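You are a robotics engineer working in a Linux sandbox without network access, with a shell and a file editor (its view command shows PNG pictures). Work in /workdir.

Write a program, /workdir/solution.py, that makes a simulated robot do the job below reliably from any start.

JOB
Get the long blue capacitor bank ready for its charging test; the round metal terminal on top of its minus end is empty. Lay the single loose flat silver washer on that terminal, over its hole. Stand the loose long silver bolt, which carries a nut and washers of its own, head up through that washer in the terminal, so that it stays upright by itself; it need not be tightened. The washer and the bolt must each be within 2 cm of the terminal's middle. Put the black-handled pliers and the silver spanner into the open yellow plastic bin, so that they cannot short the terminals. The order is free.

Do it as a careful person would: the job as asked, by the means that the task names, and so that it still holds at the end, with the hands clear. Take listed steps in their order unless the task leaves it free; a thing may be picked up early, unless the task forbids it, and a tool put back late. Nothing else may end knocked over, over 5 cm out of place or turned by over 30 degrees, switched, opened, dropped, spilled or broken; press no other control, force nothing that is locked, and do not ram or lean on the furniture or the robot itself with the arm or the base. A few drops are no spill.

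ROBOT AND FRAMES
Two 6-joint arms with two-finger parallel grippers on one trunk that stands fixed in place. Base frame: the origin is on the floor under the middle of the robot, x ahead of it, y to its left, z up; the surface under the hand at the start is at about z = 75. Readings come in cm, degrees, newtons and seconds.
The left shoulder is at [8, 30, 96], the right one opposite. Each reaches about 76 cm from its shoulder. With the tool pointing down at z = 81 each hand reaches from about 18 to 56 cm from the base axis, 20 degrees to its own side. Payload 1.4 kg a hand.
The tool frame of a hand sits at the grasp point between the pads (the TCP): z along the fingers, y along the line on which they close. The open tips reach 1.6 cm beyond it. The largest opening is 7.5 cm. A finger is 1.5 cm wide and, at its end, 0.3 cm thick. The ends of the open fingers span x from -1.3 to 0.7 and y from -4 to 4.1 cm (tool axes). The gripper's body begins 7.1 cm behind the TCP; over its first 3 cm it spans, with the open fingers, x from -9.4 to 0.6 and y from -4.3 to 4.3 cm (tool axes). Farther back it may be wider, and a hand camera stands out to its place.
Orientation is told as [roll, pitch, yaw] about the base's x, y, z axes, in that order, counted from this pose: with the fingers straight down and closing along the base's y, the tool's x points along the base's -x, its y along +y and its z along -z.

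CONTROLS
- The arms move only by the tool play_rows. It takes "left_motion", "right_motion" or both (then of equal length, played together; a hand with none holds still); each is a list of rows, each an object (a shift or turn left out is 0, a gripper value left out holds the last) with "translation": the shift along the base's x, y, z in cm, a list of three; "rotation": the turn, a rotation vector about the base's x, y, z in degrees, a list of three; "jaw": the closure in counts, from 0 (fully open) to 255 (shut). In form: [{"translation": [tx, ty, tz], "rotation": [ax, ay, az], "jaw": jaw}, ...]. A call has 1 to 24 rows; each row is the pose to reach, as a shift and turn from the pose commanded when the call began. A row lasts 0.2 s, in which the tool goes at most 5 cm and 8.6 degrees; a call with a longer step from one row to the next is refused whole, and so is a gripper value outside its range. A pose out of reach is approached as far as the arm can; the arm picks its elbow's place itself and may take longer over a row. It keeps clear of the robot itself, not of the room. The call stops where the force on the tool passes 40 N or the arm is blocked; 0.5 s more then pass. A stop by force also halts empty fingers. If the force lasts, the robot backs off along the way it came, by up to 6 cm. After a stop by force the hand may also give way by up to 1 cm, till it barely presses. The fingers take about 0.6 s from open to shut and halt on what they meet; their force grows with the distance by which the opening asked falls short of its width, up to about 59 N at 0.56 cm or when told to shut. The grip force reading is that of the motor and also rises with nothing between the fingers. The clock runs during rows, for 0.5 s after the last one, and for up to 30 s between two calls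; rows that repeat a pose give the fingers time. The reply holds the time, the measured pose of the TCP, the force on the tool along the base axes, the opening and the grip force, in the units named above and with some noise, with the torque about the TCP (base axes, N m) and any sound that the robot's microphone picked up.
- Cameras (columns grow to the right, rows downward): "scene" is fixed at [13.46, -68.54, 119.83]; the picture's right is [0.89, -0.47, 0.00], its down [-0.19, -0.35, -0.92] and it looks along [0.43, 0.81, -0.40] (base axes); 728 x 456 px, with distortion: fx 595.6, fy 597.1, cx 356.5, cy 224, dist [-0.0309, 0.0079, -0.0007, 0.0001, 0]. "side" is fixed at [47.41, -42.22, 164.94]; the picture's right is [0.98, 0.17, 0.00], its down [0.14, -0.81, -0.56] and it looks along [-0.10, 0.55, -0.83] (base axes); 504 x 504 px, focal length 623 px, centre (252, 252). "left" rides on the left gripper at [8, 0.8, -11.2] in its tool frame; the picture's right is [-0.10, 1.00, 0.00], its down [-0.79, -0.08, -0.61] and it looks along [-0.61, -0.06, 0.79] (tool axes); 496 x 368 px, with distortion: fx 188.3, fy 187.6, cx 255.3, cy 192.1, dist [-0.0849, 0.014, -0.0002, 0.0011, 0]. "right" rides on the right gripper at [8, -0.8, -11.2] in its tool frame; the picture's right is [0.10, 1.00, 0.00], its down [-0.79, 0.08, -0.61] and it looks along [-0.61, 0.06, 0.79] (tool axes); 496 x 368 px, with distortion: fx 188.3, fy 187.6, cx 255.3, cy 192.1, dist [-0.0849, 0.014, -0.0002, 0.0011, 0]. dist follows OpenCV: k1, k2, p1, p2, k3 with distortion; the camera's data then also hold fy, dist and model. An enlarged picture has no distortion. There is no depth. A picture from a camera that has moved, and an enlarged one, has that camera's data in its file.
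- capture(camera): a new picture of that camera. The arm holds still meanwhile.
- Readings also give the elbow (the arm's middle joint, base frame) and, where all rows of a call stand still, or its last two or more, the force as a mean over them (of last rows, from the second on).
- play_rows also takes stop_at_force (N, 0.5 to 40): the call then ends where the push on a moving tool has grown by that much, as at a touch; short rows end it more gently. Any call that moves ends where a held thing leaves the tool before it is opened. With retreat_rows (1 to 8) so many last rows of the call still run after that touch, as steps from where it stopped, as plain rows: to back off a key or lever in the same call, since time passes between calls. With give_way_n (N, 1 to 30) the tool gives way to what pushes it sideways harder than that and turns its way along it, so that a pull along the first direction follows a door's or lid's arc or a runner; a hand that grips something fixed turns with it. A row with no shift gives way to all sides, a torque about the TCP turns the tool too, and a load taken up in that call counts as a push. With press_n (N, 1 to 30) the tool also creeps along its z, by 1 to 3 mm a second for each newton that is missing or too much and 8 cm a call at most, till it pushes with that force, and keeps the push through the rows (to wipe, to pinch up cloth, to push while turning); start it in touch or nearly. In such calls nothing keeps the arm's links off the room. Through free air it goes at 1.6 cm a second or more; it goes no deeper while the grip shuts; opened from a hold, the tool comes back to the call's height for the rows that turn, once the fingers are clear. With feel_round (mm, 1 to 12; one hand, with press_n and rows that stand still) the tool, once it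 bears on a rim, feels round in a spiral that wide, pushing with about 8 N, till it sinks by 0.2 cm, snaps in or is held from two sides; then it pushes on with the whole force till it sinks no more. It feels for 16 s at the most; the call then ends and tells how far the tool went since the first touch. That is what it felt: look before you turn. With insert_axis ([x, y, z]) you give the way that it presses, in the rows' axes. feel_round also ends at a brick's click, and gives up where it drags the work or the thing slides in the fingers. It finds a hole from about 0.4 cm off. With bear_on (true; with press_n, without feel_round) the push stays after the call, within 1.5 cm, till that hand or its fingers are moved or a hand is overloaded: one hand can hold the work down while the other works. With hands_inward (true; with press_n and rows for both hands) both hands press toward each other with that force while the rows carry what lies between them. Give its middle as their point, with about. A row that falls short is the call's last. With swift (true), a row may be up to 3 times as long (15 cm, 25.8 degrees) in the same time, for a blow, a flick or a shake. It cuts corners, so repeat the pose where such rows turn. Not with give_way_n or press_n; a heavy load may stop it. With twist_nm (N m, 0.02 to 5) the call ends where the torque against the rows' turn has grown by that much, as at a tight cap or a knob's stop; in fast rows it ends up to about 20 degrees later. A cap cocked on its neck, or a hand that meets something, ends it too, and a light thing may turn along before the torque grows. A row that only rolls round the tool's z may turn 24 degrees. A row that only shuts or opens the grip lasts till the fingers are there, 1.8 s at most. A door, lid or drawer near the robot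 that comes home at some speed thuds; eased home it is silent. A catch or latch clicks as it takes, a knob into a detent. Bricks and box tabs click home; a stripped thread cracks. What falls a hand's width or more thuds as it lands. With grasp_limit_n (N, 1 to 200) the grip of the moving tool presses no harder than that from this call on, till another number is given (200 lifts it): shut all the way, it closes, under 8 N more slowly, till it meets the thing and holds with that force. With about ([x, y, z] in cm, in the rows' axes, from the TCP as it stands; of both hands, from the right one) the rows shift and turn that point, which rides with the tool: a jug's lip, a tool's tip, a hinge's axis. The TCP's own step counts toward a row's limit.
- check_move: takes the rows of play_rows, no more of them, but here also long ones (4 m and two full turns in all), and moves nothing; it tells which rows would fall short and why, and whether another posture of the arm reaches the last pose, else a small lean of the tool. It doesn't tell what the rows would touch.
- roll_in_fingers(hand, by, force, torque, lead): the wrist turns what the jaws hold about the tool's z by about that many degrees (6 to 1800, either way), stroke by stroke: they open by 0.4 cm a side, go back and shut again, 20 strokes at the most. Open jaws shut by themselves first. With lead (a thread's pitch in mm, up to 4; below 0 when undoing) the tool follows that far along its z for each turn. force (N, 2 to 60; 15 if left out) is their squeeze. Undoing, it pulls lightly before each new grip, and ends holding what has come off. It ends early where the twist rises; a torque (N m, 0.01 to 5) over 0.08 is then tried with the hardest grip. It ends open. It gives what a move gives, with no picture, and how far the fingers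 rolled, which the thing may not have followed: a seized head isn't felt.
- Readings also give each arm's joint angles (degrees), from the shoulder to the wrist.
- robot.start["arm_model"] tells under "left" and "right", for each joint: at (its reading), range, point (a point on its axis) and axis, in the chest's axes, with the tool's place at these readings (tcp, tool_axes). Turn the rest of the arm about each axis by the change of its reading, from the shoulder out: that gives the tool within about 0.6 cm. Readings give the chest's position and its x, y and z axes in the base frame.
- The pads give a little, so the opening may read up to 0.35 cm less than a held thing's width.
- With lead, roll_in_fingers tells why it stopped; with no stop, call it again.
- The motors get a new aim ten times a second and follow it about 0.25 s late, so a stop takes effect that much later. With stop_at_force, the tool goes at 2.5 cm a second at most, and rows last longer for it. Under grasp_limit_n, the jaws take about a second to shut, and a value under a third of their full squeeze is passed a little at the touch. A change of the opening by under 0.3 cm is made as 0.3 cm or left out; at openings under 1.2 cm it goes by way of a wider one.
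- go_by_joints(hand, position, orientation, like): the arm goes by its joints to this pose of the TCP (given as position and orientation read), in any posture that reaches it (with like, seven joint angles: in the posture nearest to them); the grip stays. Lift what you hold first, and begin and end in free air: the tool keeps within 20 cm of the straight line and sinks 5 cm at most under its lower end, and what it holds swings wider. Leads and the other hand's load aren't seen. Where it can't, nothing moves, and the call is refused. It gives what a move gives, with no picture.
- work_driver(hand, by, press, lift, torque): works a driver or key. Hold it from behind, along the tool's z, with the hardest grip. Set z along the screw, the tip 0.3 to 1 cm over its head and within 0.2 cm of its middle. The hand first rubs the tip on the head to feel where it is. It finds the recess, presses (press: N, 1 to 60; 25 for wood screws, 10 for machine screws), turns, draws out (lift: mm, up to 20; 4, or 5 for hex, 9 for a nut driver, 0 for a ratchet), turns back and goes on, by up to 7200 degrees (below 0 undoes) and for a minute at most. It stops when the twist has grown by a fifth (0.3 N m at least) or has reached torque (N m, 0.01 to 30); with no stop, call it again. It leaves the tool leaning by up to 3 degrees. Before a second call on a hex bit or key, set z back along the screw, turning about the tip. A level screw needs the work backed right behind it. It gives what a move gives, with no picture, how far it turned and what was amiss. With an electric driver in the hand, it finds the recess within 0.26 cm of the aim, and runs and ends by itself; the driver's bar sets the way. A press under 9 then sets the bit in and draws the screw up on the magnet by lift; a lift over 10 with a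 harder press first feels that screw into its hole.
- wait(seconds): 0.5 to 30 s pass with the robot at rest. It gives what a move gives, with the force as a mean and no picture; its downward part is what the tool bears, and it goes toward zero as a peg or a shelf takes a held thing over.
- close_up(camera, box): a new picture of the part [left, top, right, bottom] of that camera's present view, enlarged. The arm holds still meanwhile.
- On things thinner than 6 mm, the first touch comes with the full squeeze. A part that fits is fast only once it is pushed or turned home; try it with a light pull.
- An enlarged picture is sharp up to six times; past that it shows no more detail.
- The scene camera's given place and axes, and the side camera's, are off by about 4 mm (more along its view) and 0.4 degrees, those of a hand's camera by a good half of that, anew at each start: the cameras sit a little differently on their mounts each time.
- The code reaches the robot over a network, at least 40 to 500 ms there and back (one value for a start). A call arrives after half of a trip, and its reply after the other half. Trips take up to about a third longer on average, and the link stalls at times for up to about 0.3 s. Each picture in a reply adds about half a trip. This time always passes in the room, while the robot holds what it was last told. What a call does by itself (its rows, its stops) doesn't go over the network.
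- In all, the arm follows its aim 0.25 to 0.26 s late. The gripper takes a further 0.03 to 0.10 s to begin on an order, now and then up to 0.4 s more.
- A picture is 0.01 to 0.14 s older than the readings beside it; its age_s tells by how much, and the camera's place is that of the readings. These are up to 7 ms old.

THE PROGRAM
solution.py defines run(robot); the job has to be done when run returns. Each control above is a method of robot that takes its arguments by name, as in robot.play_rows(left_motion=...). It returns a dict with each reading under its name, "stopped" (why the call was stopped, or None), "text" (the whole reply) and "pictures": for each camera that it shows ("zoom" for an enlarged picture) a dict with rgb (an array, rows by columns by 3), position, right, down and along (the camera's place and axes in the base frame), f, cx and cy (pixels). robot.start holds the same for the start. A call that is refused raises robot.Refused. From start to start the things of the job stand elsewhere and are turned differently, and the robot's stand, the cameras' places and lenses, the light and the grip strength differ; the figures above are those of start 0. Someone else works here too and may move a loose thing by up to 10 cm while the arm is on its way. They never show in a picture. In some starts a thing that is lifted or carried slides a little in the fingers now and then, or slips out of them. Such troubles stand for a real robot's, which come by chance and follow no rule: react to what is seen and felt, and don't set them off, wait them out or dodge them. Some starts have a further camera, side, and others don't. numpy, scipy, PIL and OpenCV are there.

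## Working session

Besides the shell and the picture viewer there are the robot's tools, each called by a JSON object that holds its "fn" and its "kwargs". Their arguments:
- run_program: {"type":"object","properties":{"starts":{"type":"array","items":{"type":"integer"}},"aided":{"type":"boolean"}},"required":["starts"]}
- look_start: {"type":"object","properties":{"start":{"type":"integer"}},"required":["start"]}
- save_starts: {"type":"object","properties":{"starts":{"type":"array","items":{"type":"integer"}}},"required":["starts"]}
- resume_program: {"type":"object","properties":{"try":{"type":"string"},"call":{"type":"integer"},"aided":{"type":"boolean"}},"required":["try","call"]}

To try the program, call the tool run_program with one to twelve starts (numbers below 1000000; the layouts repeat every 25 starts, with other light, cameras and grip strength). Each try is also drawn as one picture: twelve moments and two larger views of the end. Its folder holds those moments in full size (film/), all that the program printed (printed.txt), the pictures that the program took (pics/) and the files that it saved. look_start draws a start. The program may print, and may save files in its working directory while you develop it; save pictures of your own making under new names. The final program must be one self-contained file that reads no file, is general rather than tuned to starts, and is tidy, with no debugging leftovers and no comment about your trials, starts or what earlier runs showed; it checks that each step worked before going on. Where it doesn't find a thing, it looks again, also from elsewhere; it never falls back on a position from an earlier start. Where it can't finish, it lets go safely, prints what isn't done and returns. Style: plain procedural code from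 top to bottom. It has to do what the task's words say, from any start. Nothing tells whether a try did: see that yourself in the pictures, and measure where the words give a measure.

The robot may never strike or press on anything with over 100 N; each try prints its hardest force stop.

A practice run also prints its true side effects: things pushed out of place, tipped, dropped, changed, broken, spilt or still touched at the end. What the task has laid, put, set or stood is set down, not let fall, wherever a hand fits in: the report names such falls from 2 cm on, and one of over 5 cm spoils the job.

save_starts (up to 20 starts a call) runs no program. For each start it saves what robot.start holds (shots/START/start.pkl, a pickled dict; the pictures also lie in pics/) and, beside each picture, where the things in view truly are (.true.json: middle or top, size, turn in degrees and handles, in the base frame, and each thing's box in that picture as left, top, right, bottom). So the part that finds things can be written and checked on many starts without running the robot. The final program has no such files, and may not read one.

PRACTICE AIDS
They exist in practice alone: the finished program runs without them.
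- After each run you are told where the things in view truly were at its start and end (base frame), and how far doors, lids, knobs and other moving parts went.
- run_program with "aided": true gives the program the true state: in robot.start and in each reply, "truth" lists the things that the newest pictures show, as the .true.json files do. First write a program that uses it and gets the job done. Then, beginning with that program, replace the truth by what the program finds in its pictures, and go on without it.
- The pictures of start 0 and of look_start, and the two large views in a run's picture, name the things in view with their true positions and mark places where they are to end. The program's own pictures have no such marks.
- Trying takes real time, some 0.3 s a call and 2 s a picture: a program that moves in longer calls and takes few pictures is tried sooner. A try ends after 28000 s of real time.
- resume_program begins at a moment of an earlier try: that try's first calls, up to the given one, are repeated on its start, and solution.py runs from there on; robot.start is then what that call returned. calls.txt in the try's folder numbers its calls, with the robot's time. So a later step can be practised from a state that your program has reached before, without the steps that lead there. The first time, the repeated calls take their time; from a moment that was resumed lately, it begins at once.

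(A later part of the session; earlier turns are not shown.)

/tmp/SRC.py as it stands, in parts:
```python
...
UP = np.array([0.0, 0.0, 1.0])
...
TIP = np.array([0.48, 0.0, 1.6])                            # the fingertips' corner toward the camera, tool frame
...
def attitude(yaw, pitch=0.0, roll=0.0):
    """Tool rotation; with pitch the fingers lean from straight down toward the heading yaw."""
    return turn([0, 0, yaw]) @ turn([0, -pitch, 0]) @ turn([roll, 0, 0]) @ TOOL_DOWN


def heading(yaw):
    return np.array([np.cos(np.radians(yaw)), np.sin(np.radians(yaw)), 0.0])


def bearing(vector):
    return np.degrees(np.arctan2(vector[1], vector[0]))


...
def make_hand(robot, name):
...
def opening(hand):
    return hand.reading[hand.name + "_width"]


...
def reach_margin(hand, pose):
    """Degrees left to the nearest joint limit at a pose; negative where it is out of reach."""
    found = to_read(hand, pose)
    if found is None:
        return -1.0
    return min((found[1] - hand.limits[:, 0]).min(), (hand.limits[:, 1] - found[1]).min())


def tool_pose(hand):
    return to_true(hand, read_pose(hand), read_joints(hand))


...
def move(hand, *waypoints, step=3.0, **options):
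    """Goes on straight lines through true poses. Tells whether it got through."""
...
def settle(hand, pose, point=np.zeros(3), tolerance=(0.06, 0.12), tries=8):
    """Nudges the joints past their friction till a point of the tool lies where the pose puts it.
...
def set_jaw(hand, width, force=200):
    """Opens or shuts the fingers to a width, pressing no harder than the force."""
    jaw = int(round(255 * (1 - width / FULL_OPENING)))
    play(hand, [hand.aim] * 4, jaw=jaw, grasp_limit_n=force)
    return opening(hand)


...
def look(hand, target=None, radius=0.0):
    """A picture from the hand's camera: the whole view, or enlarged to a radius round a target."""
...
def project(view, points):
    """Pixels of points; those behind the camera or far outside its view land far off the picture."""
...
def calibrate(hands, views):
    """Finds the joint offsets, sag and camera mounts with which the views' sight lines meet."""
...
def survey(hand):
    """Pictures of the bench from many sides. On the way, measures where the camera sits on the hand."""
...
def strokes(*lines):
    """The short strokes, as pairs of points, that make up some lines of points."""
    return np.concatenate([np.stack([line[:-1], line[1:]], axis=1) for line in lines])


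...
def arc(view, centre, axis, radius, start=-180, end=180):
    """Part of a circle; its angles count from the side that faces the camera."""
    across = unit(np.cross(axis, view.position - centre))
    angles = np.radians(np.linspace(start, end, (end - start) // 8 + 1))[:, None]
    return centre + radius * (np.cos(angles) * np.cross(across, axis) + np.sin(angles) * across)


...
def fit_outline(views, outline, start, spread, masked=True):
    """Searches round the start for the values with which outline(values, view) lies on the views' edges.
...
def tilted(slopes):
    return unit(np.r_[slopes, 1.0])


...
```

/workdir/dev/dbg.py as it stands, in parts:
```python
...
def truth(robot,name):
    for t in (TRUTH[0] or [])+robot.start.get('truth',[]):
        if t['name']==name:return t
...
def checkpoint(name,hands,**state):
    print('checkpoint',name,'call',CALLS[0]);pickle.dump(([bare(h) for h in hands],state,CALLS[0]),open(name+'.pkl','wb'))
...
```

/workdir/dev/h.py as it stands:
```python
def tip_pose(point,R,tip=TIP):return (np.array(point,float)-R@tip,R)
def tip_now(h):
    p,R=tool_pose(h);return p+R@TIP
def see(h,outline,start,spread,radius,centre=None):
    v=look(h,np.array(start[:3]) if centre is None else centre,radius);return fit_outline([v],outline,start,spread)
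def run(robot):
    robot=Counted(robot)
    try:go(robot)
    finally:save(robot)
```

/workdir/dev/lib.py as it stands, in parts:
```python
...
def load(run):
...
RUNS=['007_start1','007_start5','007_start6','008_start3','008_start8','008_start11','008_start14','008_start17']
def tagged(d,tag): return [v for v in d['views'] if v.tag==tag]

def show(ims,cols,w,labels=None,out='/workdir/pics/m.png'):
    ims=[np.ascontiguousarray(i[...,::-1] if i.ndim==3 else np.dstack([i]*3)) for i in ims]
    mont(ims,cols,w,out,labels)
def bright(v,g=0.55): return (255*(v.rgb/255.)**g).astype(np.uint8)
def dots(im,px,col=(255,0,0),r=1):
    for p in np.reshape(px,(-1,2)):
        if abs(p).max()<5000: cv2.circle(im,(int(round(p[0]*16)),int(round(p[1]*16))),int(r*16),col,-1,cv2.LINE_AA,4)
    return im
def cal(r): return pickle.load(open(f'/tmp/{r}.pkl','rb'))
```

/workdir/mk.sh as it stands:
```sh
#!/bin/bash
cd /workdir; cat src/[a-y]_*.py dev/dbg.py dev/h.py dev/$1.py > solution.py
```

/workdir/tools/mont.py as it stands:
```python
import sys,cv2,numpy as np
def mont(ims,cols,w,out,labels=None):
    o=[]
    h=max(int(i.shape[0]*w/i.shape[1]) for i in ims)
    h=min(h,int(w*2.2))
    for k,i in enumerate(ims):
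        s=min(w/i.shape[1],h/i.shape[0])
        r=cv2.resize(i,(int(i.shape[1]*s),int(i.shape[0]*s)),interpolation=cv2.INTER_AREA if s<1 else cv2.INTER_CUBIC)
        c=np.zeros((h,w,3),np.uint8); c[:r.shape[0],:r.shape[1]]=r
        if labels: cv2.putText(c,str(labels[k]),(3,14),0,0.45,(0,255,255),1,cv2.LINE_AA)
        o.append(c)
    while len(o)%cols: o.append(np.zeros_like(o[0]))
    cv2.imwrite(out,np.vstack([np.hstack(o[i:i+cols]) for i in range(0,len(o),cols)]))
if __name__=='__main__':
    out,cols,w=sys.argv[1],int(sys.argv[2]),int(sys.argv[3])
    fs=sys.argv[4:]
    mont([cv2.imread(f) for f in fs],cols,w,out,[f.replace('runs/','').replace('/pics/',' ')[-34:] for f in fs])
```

View /workdir/pics/m.png

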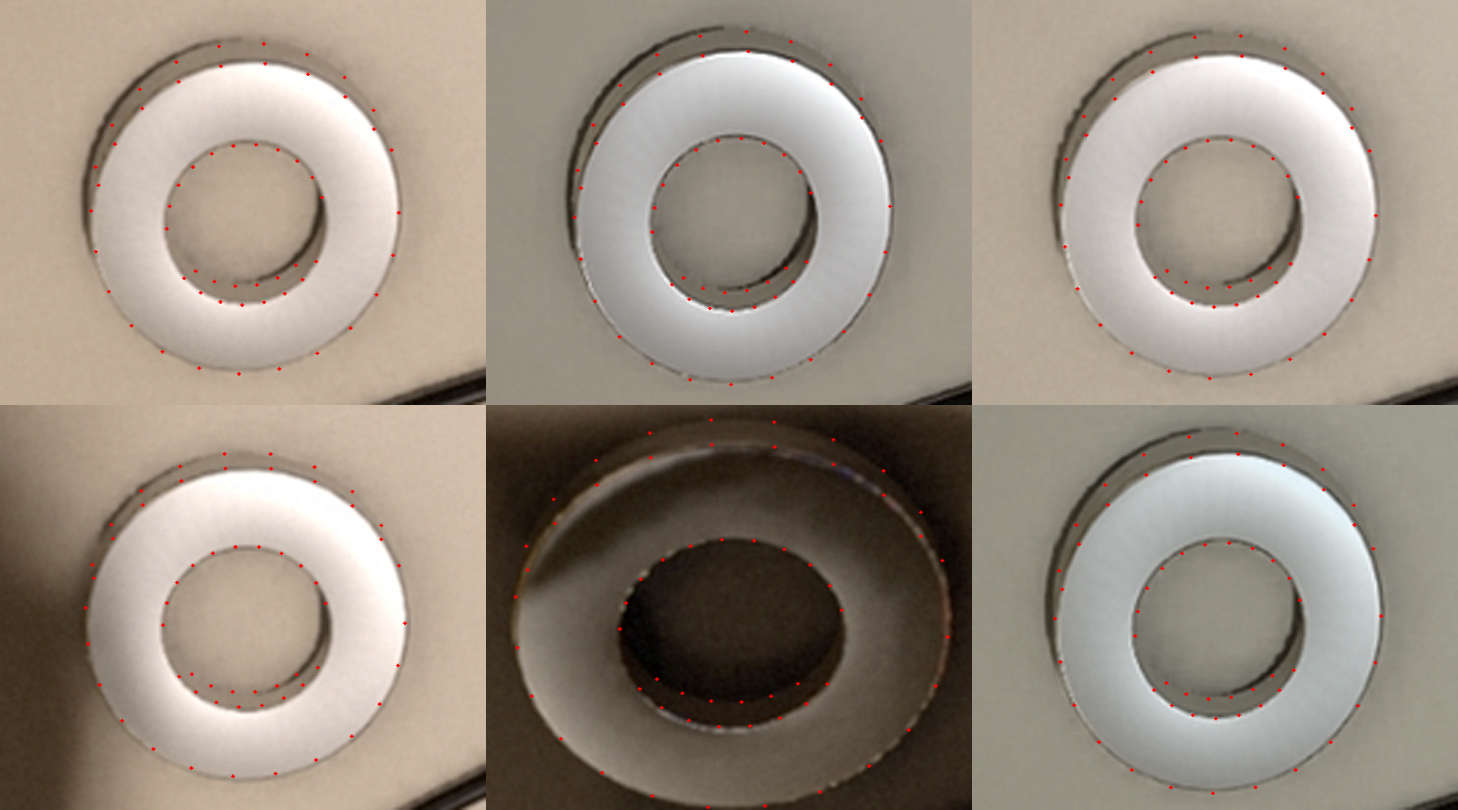

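```bash
cd /workdir; cat > dev/e7.py <<'EOF'
def go(robot):
    L=make_hand(robot,'left')
    move(L,(L.tcp+[0,0,6],L.tool),(np.array([L.tcp[0]-3,L.tcp[1],100]),attitude(0,8)))
    TAG[0]='survey';views=survey(L);print(calibrate([L],views),L.offsets,L.sag,L.mount_shift)
    W=np.array(truth(robot,'washer')['centre']);B=np.array(truth(robot,'minus terminal bolt')['centre']);T=W+[-7.2,8.2,14.2];B[2]=75
    ok=lambda X,y,p:reach_margin(L,tip_pose(X,attitude(y,p)))>5
    pitch=next(p for p in range(11,50,3) if all(ok(X,-10,p) for X in(W,W+8*UP,T,T+4*UP)));print('pitch',pitch)
    R=attitude(-10,pitch);Rh=attitude(-10,max(pitch,30)+8);H=heading(-10)
    TAG[0]='term';set_jaw(L,3.3)
    move(L,tip_pose(T+[-4,-3,9],Rh),tip_pose(T+4*UP,R))
    t,q=see(L,terminal_outline,np.r_[T,0,0],[.5,.5,.4,.01,.01],3);print('term',t[:3]-T,t[3:],q);T=t[:3]
    TAG[0]='washer'
    move(L,tip_pose(np.r_[W[:2]-[3,0],T[2]+4],Rh),tip_pose(W+8*UP,R))
    w,q=see(L,washer_outline,np.r_[W+.15*UP,0,0],[.5,.5,.4,.01,.01],3);print('washer',w[:3]-W,q)
    for d in(2,.2):
        goal=tip_pose(w[:3]+d*UP-.25*H,R);move(L,goal,step=1);left=settle(L,goal,TIP,tries=4)
        w,q=see(L,washer_outline,w,[.15,.15,.15,.01,.01],2.5);print(d,'left',left,'washer',w[:3]-W,round(q,2),'tip-w',tip_now(L)-w[:3])
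    move(L,tip_pose(w[:3]-2*UP-.25*H,R),step=.3)
    w,q=see(L,washer_outline,w,[.15,.15,.15,.01,.01],2.5);print('down',round(q,2),'tip-w',tip_now(L)-w[:3],L.reading['left_ft_force'])
    print('width',set_jaw(L,0,5),set_jaw(L,0,12),L.reading['left_gripper_force'])
    w,q=see(L,washer_outline,w,[.25,.25,.15,.03,.03],2.5);print('washer',w[:3]-W,w[3:],round(q,2),'tip-w',tip_now(L)-w[:3])
    p,Q=tool_pose(L);held=Q.T@(w[:3]-p);print(held)
    move(L,(p+3*UP,Q),step=1);move(L,tip_pose(W+8*UP,R));p,Q=tool_pose(L)
    w,q=see(L,washer_outline,np.r_[p+Q@held,0,0],[.15,.15,.15,.05,.05],2.5);p,Q=tool_pose(L);held=Q.T@(w[:3]-p);print('held',held,w[3:],q,opening(L))
    move(L,tip_pose(np.r_[W[:2]-[3,0],T[2]+4],Rh),tip_pose(T+4*UP,R));TAG[0]='place'
    for d in(3,1.8):
        goal=tip_pose(T+(d+.25)*UP,R,held);move(L,goal,step=1);left=settle(L,goal,held,tries=2)
        v=look(L,T+d/2*UP,3);t,q=fit_outline([v],terminal_outline,np.r_[T,0,0],[.15,.15,.15,.01,.01]);p,Q=v.tool
        w,q2=fit_outline([v],washer_outline,np.r_[p+Q@held,0,0],[.1,.1,.1,.05,.05]);held=Q.T@(w[:3]-p)
        print(d,left,'term',t[:3]-T,round(q,2),'held',held,w[3:],round(q2,2))
        if q>.5:T=t[:3]
    for d in(.3,.05):
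        goal=tip_pose(T+(d+.25)*UP,R,held);move(L,goal,step=.5);left=settle(L,goal,held,tries=6);print(d,left)
    look(L,T,2.5);set_jaw(L,3.3)
    w,q=see(L,washer_outline,np.r_[T+.25*UP,0,0],[.2,.2,.15,.03,.03],2.5);print('laid',w[:3]-T,w[3:],q)
    p,Q=tool_pose(L);move(L,(p+4*UP,Q),step=1)
    w,q=see(L,washer_outline,np.r_[T+.25*UP,0,0],[.2,.2,.15,.03,.03],2.5);print('laid',w[:3]-T,w[3:],q)
    checkpoint('laid',[L],T=T,w=w,B=B,pitch=pitch)
    TAG[0]='bolt'
    pitch=next(p for p in range(11,50,3) if all(ok(X,-10,p) for X in(T+6*UP,T+10*UP)));print('pitch',pitch)
    move(L,tip_pose(T+[-3,0,8],Rh),tip_pose(B+22*UP,attitude(-40,pitch)),tip_pose(B+13*UP,attitude(-50,pitch)))
    b,q=see(L,bolt_outline,np.r_[B,0,0,0],[.4,.4,.25,.015,.015,20],4.5,B+4*UP);print('bolt',b[:3]-B,b[3:],q)
    yaw=(b[5]+30+80)%60-80;print('yaw',yaw);Rb=attitude(yaw,pitch)
    for d in(9,7.4,6.35):
        goal=tip_pose(b[:3]+d*tilted(b[3:5])-.4*heading(yaw),Rb);move(L,goal,step=1);left=settle(L,goal,TIP,tries=2 if d>8 else 6)
        b,q=see(L,bolt_outline,b,[.15,.15,.15,.01,.01,4],3.5,b[:3]+4*UP);print(d,left,'bolt',b[:3]-B,b[3:],round(q,2),'tip-head',tip_now(L)-b[:3]-6.2*tilted(b[3:5]))
    checkpoint('at_bolt',[L],T=T,w=w,b=b,pitch=pitch)
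    print('width',set_jaw(L,1.9,5),set_jaw(L,0,5),set_jaw(L,0,200),L.reading['left_gripper_force'])
    b,q=see(L,bolt_outline,b,[.15,.15,.15,.03,.03,4],3.5,b[:3]+4*UP);print('bolt',b[:3]-B,b[3:],round(q,2),'tip-head',tip_now(L)-b[:3]-6.2*tilted(b[3:5]))
    def in_hand(held):
        v=look(L,tool_pose(L)[0]-2.5*UP,4);p,Q=v.tool;a=Q@held[1]
        b,q=fit_outline([v],bolt_outline,np.r_[p+Q@held[0],a[:2]/a[2],bearing(-Q[:,0])+30],[.2,.2,.15,.03,.03,4])
        held=(Q.T@(b[:3]-p),Q.T@tilted(b[3:5]));print('held',*held,b[3:5],round(q,2),opening(L));return held
    p,Q=tool_pose(L);held=(Q.T@(b[:3]-p),Q.T@tilted(b[3:5]))
    move(L,(p+3*UP,Q),step=1);held=in_hand(held)
    move(L,tip_pose(np.r_[B[:2],T[2]+10],attitude(-30,pitch)),tip_pose(T+2.8*UP,attitude(-10,pitch),held[0]));held=in_hand(held)
    checkpoint('hover',[L],T=T,w=w,held=held,pitch=pitch)
EOF
./mk.sh e7
```

```text
(no output)
```

{"fn": "run_program", "kwargs": {"starts": [1,3], "aided": true}}

```text
start 1: the program ran to its end; ended at 156 s after 131 calls; force stops 0; side effects: none; picture: runs/012_start1/film.png
truly, at the start (base frame, cm): washer middle [48.0, 5.0, 75.1], turned -90.0 degrees; supercapacitor bank middle [38.5, 29.9, 82.1], turned -82.0 degrees; minus terminal bolt middle [29.0, 20.0, 78.4], turned -90.0 degrees; pliers middle [33.8, 5.1, 75.6], turned 81.0 degrees; parts bin middle [48.0, -17.0, 81.2], turned -90.0 degrees; spanner middle [28.6, -18.1, 75.4], turned 84.0 degrees; marker pen middle [42.0, -39.0, 75.9], turned 7.0 degrees; minus terminal nut middle [29.0, 20.0, 76.5], turned to 90.0 degrees (shut 0.0, open 12470.0); minus terminal washer middle [29.0, 20.0, 75.8], slid to -0.02 (shut 0.0, open 4.3); plus terminal washer middle [36.3, 45.6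, 89.4], slid to -0.0 (shut 0.0, open 2.7); plus spring washer middle [36.3, 45.6, 89.6], slid to 0.03 (shut 0.0, open 2.8); plus terminal nut middle [36.3, 45.6, 90.0], turned to 90.0 degrees (shut 0.0, open 7862.0); plus terminal bolt middle [36.3, 45.6, 91.1], turned -82.0 degrees; glass fuse middle [52.0, -28.5, 75.3], turned -65.0 degrees; pen middle [40.0, -46.0, 75.5], turned -6.0 degrees; ceramic fuse middle [56.0, -29.7, 75.3], turned -105.0 degrees
truly, at the end (base frame, cm): washer middle [40.5, 13.4, 89.4], turned -90.0 degrees; supercapacitor bank middle [38.5, 29.9, 82.1], turned -82.0 degrees; minus terminal bolt middle [28.7, 20.3, 78.4], turned -93.0 degrees; pliers middle [33.8, 5.1, 75.6], turned 81.0 degrees; parts bin middle [48.0, -17.0, 81.2], turned -90.0 degrees; spanner middle [28.6, -18.1, 75.4], turned 84.0 degrees; marker pen middle [42.0, -39.0, 75.9], turned 7.0 degrees; glass fuse middle [52.0, -28.5, 75.3], turned -65.0 degrees; pen middle [40.0, -46.0, 75.5], turned -6.0 degrees; ceramic fuse middle [56.0, -29.7, 75.3], turned -105.0 degrees; black banana plug middle [55.1, 18.2, 78.3], turned -97.0 degrees; red banana plug middle [55.4, 20.1, 78.3], turned -97.0 degrees; pliers handle middle [31.7, 5.3, 75.6], turned to 5.0 degrees (shut 0.0, open 34.0); minus terminal nut middle [28.7, 20.3, 76.5], turned to 90.0 degrees (shut 0.0, open 12470.0); round battery middle [65.0, -29.0, 75.7], turned -82.0 degrees; minus terminal washer middle [28.7, 20.3, 75.8], slid to -0.02 (shut 0.0, open 4.3)
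truly, parts that move: minus terminal nut turns from 0 (shut) to 12470 (open) degrees: 90 at the start, 90 to 90 on the way, 90 at the end; minus terminal washer slides from 0 (shut) to 43 (open) mm: -0.2 at the start, -0.2 to -0.2 on the way, -0.2 at the end; plus terminal washer slides from 0 (shut) to 27 (open) mm: -0 at the start, -0 to -0 on the way, -0 at the end; plus spring washer slides from 0 (shut) to 28 (open) mm: 0.3 at the start, 0.3 to 0.3 on the way, 0.3 at the end; plus terminal nut turns from 0 (shut) to 7862 (open) degrees: 90 at the start, 90 to 90 on the way, 90 at the end; pliers handle turns from 0 (shut) to 34 (open) degrees: 5 at the start, 5 to 5 on the way, 5 at the end; black alligator clip lever turns from 0 (shut) to 38 (open) degrees: -0 at the start, -0 to -0 on the way, -0 at the end; multimeter range dial turns from 0 (shut) to 180 (open) degrees: 54 at the start, 54 to 54 on the way, 54 at the end
[764] [ 0.02 -0.34 -0.18  2.43 -1.96 -2.44] [0.   0.49 1.01 2.63 1.81 0.  ] [ 0.45 -0.05 -0.65]
pitch 11
term [-0.18  0.28  0.13] [0.03 0.  ] 0.5734663524154396
washer [-0.07 -0.01 -0.33] 0.4299689768634044
2 left [ 0.17 -0.02  0.15] washer [-0.07 -0.04 -0.1 ] 0.67 tip-w [-0.41  0.09  1.63]
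0.2 left [0.01 0.13 0.01] washer [-0.11 -0.03 -0.03] 0.65 tip-w [-0.23 -0.08  0.1 ]
down 0.63 tip-w [ 0.01 -0.25 -0.17] [0.2, -0.5, 6.0]
width 2.28 2.28 7.5
washer [-0.18 -0.3  -0.14] [ 0.02 -0.01] 0.62 tip-w [ 0.14 -0.02 -0.19]
[ 0.58 -0.    1.38]
held [ 0.51 -0.04  1.41] [ 0.03 -0.01] 0.6686124742715925 2.28
3 [0.08 0.01 0.13] term [-0.27  0.01  0.36] 0.49 held [0.56 0.01 1.42] [ 0.03 -0.01] 0.63
1.8 [ 0.09 -0.03  0.04] term [-0.37  0.06  0.46] 0.3 held [0.54 0.01 1.44] [ 0.03 -0.01] 0.58
0.3 [-0.01  0.    0.08]
0.05 [ 0.02 -0.03  0.01]
laid [-0.16  0.    0.03] [0.02 0.01] 0.5641103733851419
laid [-0.12 -0.03  0.01] [0.01 0.02] 0.5394661194126777
checkpoint laid call 100
pitch 11
bolt [-0.3   0.03  0.1 ] [ 0.01  0.01 22.76] 0.5411112981098597
yaw -67.235290261436
9 [ 0.11 -0.05  0.09] bolt [-0.25  0.02  0.13] [ 0.01  0.01 25.98] 0.53 tip-head [-0.26  0.4   2.68]
7.4 [ 0.02 -0.05 -0.03] bolt [-0.26 -0.03  0.11] [ 0.01  0.01 25.24] 0.55 tip-head [-0.16  0.48  1.23]
6.35 [ 0.01 -0.    0.04] bolt [-0.25 -0.08  0.11] [ 0.01  0.01 26.56] 0.58 tip-head [-0.17  0.43  0.11]
checkpoint at_bolt call 119
width 1.97 1.26 1.16 58.6
bolt [-0.24 -0.1   0.05] [ 0.01  0.   26.26] 0.59 tip-head [-0.16  0.5   0.17]
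   call 125 play_rows stopped: stopped in row 4 (left hand): the held thing left the tool; the commanded pose is now the measured one
held [ 1.83 -0.18  7.94] [-0.22  0.11 -0.97] [0.12 0.01] 0.11 0.0
held [ 1.61 -0.81  7.79] [-0.23  0.14 -0.96] [0.06 0.14] 0.05 0.0
checkpoint hover call 131

start 3: the program ran to its end; ended at 148 s after 121 calls; force stops 0; side effects: minus bolt is still touched; picture: runs/012_start3/film.png
truly, at the start (base frame, cm): washer middle [58.0, 10.0, 75.1], turned -90.0 degrees; supercapacitor bank middle [48.5, 34.9, 82.1], turned -82.0 degrees; minus terminal bolt middle [39.0, 25.0, 78.4], turned -90.0 degrees; pliers middle [43.8, 10.1, 75.6], turned 81.0 degrees; parts bin middle [58.0, -12.0, 81.2], turned -90.0 degrees; spanner middle [38.2, -10.0, 75.4], turned 83.0 degrees; minus terminal nut middle [39.0, 25.0, 76.5], turned to 90.0 degrees (shut 0.0, open 12470.0); minus terminal washer middle [39.0, 25.0, 75.8], slid to -0.02 (shut 0.0, open 4.3); marker pen middle [52.0, -34.0, 75.9], turned 7.0 degrees; pen middle [50.0, -41.0, 75.5], turned -6.0 degrees; plus terminal washer middle [46.3, 50.6, 89.4], slid to -0.0 (shut 0.0, open 2.7); plus spring washer middle [46.3, 50.6, 89.6], slid to 0.03 (shut 0.0, open 2.8); plus terminal nut middle [46.3, 50.6, 90.0], turned to 90.0 degrees (shut 0.0, open 7862.0); plus terminal bolt middle [46.3, 50.6, 91.1], turned -82.0 degrees; adapter minus wire middle [58.0, 36.6, 75.2]; pliers handle middle [41.7, 10.3, 75.6], turned to 5.0 degrees (shut 0.0, open 34.0)
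truly, at the end (base frame, cm): washer middle [49.3, 18.9, 89.3], turned -95.0 degrees; supercapacitor bank middle [48.5, 34.9, 82.1], turned -82.0 degrees; minus terminal bolt middle [50.2, 18.9, 96.5], turned -34.0 degrees; pliers middle [43.8, 10.1, 75.6], turned 81.0 degrees; parts bin middle [58.0, -12.0, 81.2], turned -90.0 degrees; spanner middle [38.2, -10.0, 75.4], turned 83.0 degrees; minus terminal nut middle [50.3, 18.9, 94.6], turned to 90.0 degrees (shut 0.0, open 12470.0); minus spring washer middle [50.3, 18.9, 94.2], slid to 0.03 (shut 0.0, open 4.4); minus terminal washer middle [50.3, 18.9, 94.0], slid to -0.02 (shut 0.0, open 4.3); marker pen middle [52.0, -34.0, 75.9], turned 7.0 degrees; pen middle [50.0, -41.0, 75.5], turned -6.0 degrees; glass fuse middle [62.0, -23.5, 75.3], turned -65.0 degrees; black banana plug middle [65.1, 23.2, 78.3], turned -97.0 degrees; pliers handle middle [41.7, 10.3, 75.6], turned to 5.0 degrees (shut 0.0, open 34.0); red banana plug middle [65.4, 25.1, 78.3], turned -97.0 degrees; notebook middle [52.0, -53.0, 75.6], turned -96.0 degrees
truly, parts that move: minus terminal nut turns from 0 (shut) to 12470 (open) degrees: 90 at the start, 90 to 90 on the way, 90 at the end; minus terminal washer slides from 0 (shut) to 43 (open) mm: -0.2 at the start, -0.2 to -0.2 on the way, -0.2 at the end; plus terminal washer slides from 0 (shut) to 27 (open) mm: -0 at the start, -0 to -0 on the way, -0 at the end; plus spring washer slides from 0 (shut) to 28 (open) mm: 0.3 at the start, 0.3 to 0.3 on the way, 0.3 at the end; plus terminal nut turns from 0 (shut) to 7862 (open) degrees: 90 at the start, 90 to 90 on the way, 90 at the end; pliers handle turns from 0 (shut) to 34 (open) degrees: 5 at the start, 5 to 5 on the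 way, 5 at the end; black alligator clip lever turns from 0 (shut) to 38 (open) degrees: -0 at the start, -0 to -0 on the way, -0 at the end; minus spring washer slides from 0 (shut) to 44 (open) mm: 0.3 at the start, 0.3 to 0.3 on the way, 0.3 at the end
[817] [ 0.01 -0.4  -0.16 -5.59 -1.34  0.34] [0.   0.46 0.53 1.69 1.78 0.  ] [0.1  0.14 0.16]
pitch 26
term [0.06 0.19 0.03] [0.01 0.01] 0.6889060293744937
washer [ 0.52 -0.32  0.18] 0.46815695804990126
2 left [ 0.01 -0.02  0.1 ] washer [ 0.39 -0.3   0.05] 0.66 tip-w [-0.13  0.04  2.02]
0.2 left [-0.01  0.03 -0.03] washer [ 0.34 -0.26  0.05] 0.69 tip-w [-0.19  0.01  0.21]
down 0.7 tip-w [ 0.07 -0.14 -0.14] [-0.6, -0.5, 5.6]
width 2.26 2.26 10.7
washer [ 0.53 -0.57  0.02] [0. 0.] 0.7 tip-w [ 0.14 -0.03 -0.16]
[0.53 0.   1.39]
held [ 0.55 -0.01  1.43] [ 0.04 -0.01] 0.6567247523000946 2.26
3 [-0.01 -0.04  0.17] term [-0.57  0.13  0.45] 0.58 held [0.5  0.01 1.48] [ 0.01 -0.  ] 0.7
1.8 [0.05 0.02 0.14] term [-0.14  0.01  0.04] 0.56 held [0.48 0.01 1.52] [ 0.02 -0.  ] 0.68
0.3 [ 0.02  0.03 -0.11]
0.05 [-0.03  0.02 -0.03]
laid [0.16 0.1  0.12] [ 0.03 -0.02] 0.15429893345852025
laid [0.26 0.02 0.27] [-0.   -0.05] 0.16276412862398765
checkpoint laid call 90
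pitch 23
bolt [-0.14 -0.06  0.18] [ 0.01  0.01 24.21] 0.5886160682256889
yaw -65.78525240851047
9 [ 0.04 -0.04  0.07] bolt [-0.08 -0.06  0.21] [ 0.    0.02 24.75] 0.54 tip-head [-0.23  0.4   2.7 ]
7.4 [-0.04 -0.01 -0.05] bolt [-0.1  -0.12  0.23] [ 0.01  0.02 23.78] 0.54 tip-head [-0.11  0.46  1.22]
6.35 [ 0.03 -0.04  0.04] bolt [-0.09 -0.16  0.2 ] [ 0.01  0.02 23.01] 0.49 tip-head [-0.21  0.45  0.14]
checkpoint at_bolt call 110
width 1.95 1.24 1.15 58.9
bolt [-0.07 -0.18  0.15] [ 0.    0.03 22.44] 0.54 tip-head [-0.21  0.43  0.2 ]
held [ 2.39 -0.09  7.8 ] [-0.36  0.02 -0.93] [0.02 0.03] 0.51 1.15
held [ 2.42 -0.07  7.85] [-0.38  0.01 -0.92] [-0.02  0.02] 0.59 1.15
checkpoint hover call 121
```

```bash
cd /workdir; cat > tools/v.py <<'EOF'
# python3 tools/v.py cols width RUN:tag[,tag][:slice] ...
exec(open('/workdir/dev/lib.py').read())
cols,w=int(sys.argv[1]),int(sys.argv[2]);ims=[];lab=[]
for a in sys.argv[3:]:
    run,tags,*sl=a.split(':',2);d=load(run)
    vs=[v for v in d['views'] if v.tag in tags.split(',')]
    if sl: vs=eval('vs['+sl[0]+']')
    for v in vs:
        im=bright(v,.7)
        for k,f in enumerate(v.fits): dots(im,f[3][::2],[(255,0,0),(0,255,0),(255,0,255)][k%3],.9)
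        ims.append(im);lab.append(f"{run[4:]} {v.tag} {v.call} "+' '.join('%.2f'%f[2] for f in v.fits))
show(ims,cols,w,lab)
EOF
python3 tools/v.py 5 380 012_start1:place 012_start3:place 012_start1:bolt:3:6 012_start3:bolt:4:7:2
```

```text
(no output)
```

View /workdir/pics/m.png

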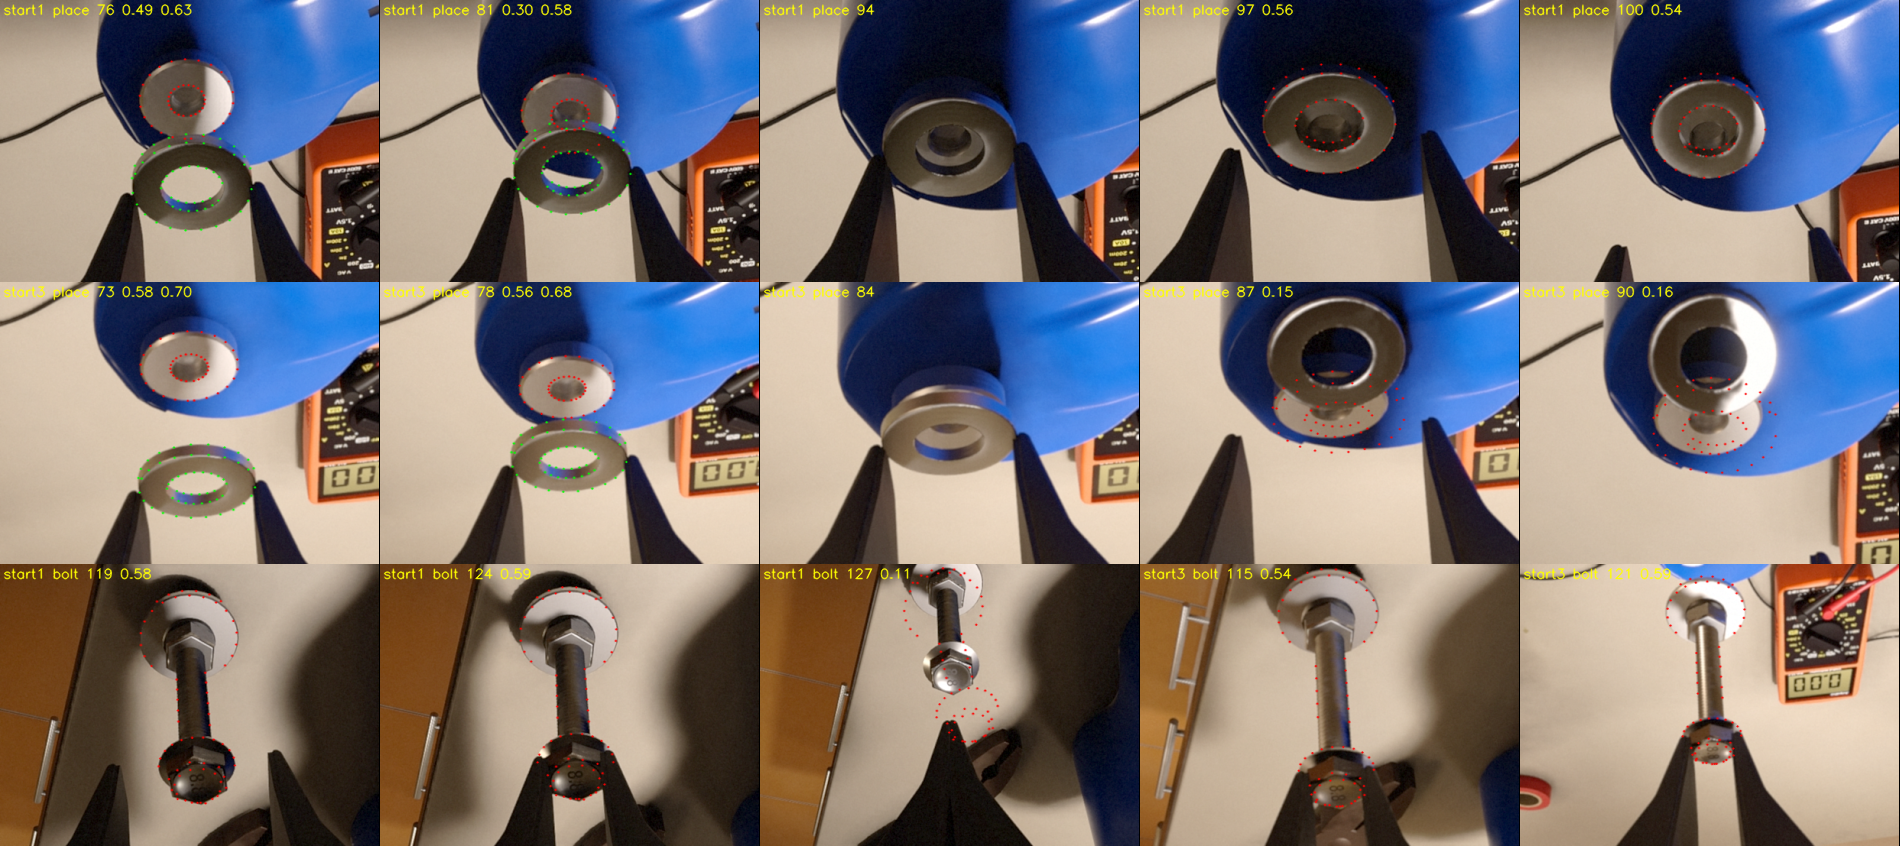

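```bash
cd /workdir; cat > /tmp/a.py <<'EOF'
exec(open('/workdir/dev/lib.py').read())
np.set_printoptions(precision=3)
# top near R, top far R, cham R, cham h, hole r near, hole r far
M=np.array([1.03,1.04,1.12,.10,.407,.407])
def to(x,M,v):
    top,ax=x[:3],tilted(x[3:5])
    return strokes(arc(v,top,ax,M[0],-96,96),arc(v,top,ax,M[1],96,264),arc(v,top-M[3]*ax,ax,M[2],-96,96),arc(v,top,ax,M[4],-88,88),arc(v,top,ax,M[5],92,268))
G=[]
for r in RUNS:
    d=cal(r)
    for v,tag,x in d['obs'][3:]: v.x=np.r_[x[:3],0,0];v.r=r;v.W=np.array(d['T']['washer']['centre'])+[-7.2,8.2,14.2];G.append(v)
for r in('009_start1','009_start3','012_start1','012_start3'):
    d=load(r)
    for v in tagged(d,'term')+tagged(d,'place')[:1 if r[-1]=='1' else 2]: v.r=r;v.W=np.array(d['T']['washer']['centre'])+[-7.2,8.2,14.2];v.x=np.r_[v.W+[0,.25,0],0,0];G.append(v)
for it in range(3):
    for v in G: v.x,v.q=fit_outline([v],lambda x,v:to(x,M,v),v.x,[.25,.25,.25,.012,.012])
    for idx in([0],[2,3],[4],[5]):
        def f(x,v):
            m=M.copy();m[idx]=x;return to(v.x,m,v)
        M[idx],q=fit_outline(G,f,M[idx],[.015]*len(idx))
    print(M,q)
np.set_printoptions(precision=2)
last=None
for v in G:
    if v.r!=last:print();print(v.r,end=' ')
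    last=v.r;print(v.x[:3]-v.W,'%.2f'%v.q,end=' ')
ims=[]
for v in G[:2]+G[-5:-1]:
    px=project(v,to(v.x,M,v).mean(1));c=px.mean(0).astype(int);x0,y0=c[0]-85,c[1]-70
    im=cv2.resize(bright(v,.8)[y0:y0+135,x0:x0+170],None,fx=3,fy=3,interpolation=cv2.INTER_CUBIC)
    ims.append(dots(im,(px[::2]-[x0,y0]+.5)*3-.5,r=1.2))
show(ims,3,510)
EOF
python3 /tmp/a.py
```

```text
[1.034 1.04  1.104 0.062 0.41  0.403] 0.6778360161903966
[1.034 1.04  1.102 0.062 0.41  0.4  ] 0.6959677571924496
[1.033 1.04  1.101 0.062 0.41  0.4  ] 0.6975076306928297

007_start1 [0.12 0.58 0.04] 0.75 [ 0.19  0.57 -0.04] 0.75 
007_start5 [-0.02  0.33 -0.03] 0.78 [ 0.04  0.29 -0.01] 0.73 
007_start6 [-0.03  0.37  0.07] 0.77 [0.07 0.33 0.01] 0.73 
008_start3 [0.02 0.3  0.12] 0.73 [0.09 0.34 0.01] 0.71 
008_start8 [ 0.   0.2 -0. ] 0.73 [ 0.07  0.28 -0.08] 0.64 
008_start11 [-0.    0.53 -0.01] 0.76 [ 0.04  0.51 -0.12] 0.73 
008_start14 [-0.02  0.39  0.15] 0.77 [0.05 0.42 0.02] 0.71 
008_start17 [ 0.07  0.55 -0.  ] 0.77 [ 0.13  0.58 -0.07] 0.75 
009_start1 [0.03 0.25 0.02] 0.50 [0.02 0.22 0.08] 0.62 
009_start3 [0.02 0.2  0.03] 0.70 [-0.04  0.01  0.03] 0.70 [0.01 0.11 0.01] 0.65 
012_start1 [-0.1   0.27  0.02] 0.60 [-0.1   0.21  0.07] 0.54 
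012_start3 [-0.02  0.2   0.11] 0.71 [-0.01  0.21  0.08] 0.65 [-0.05  0.19  0.09] 0.64 
```

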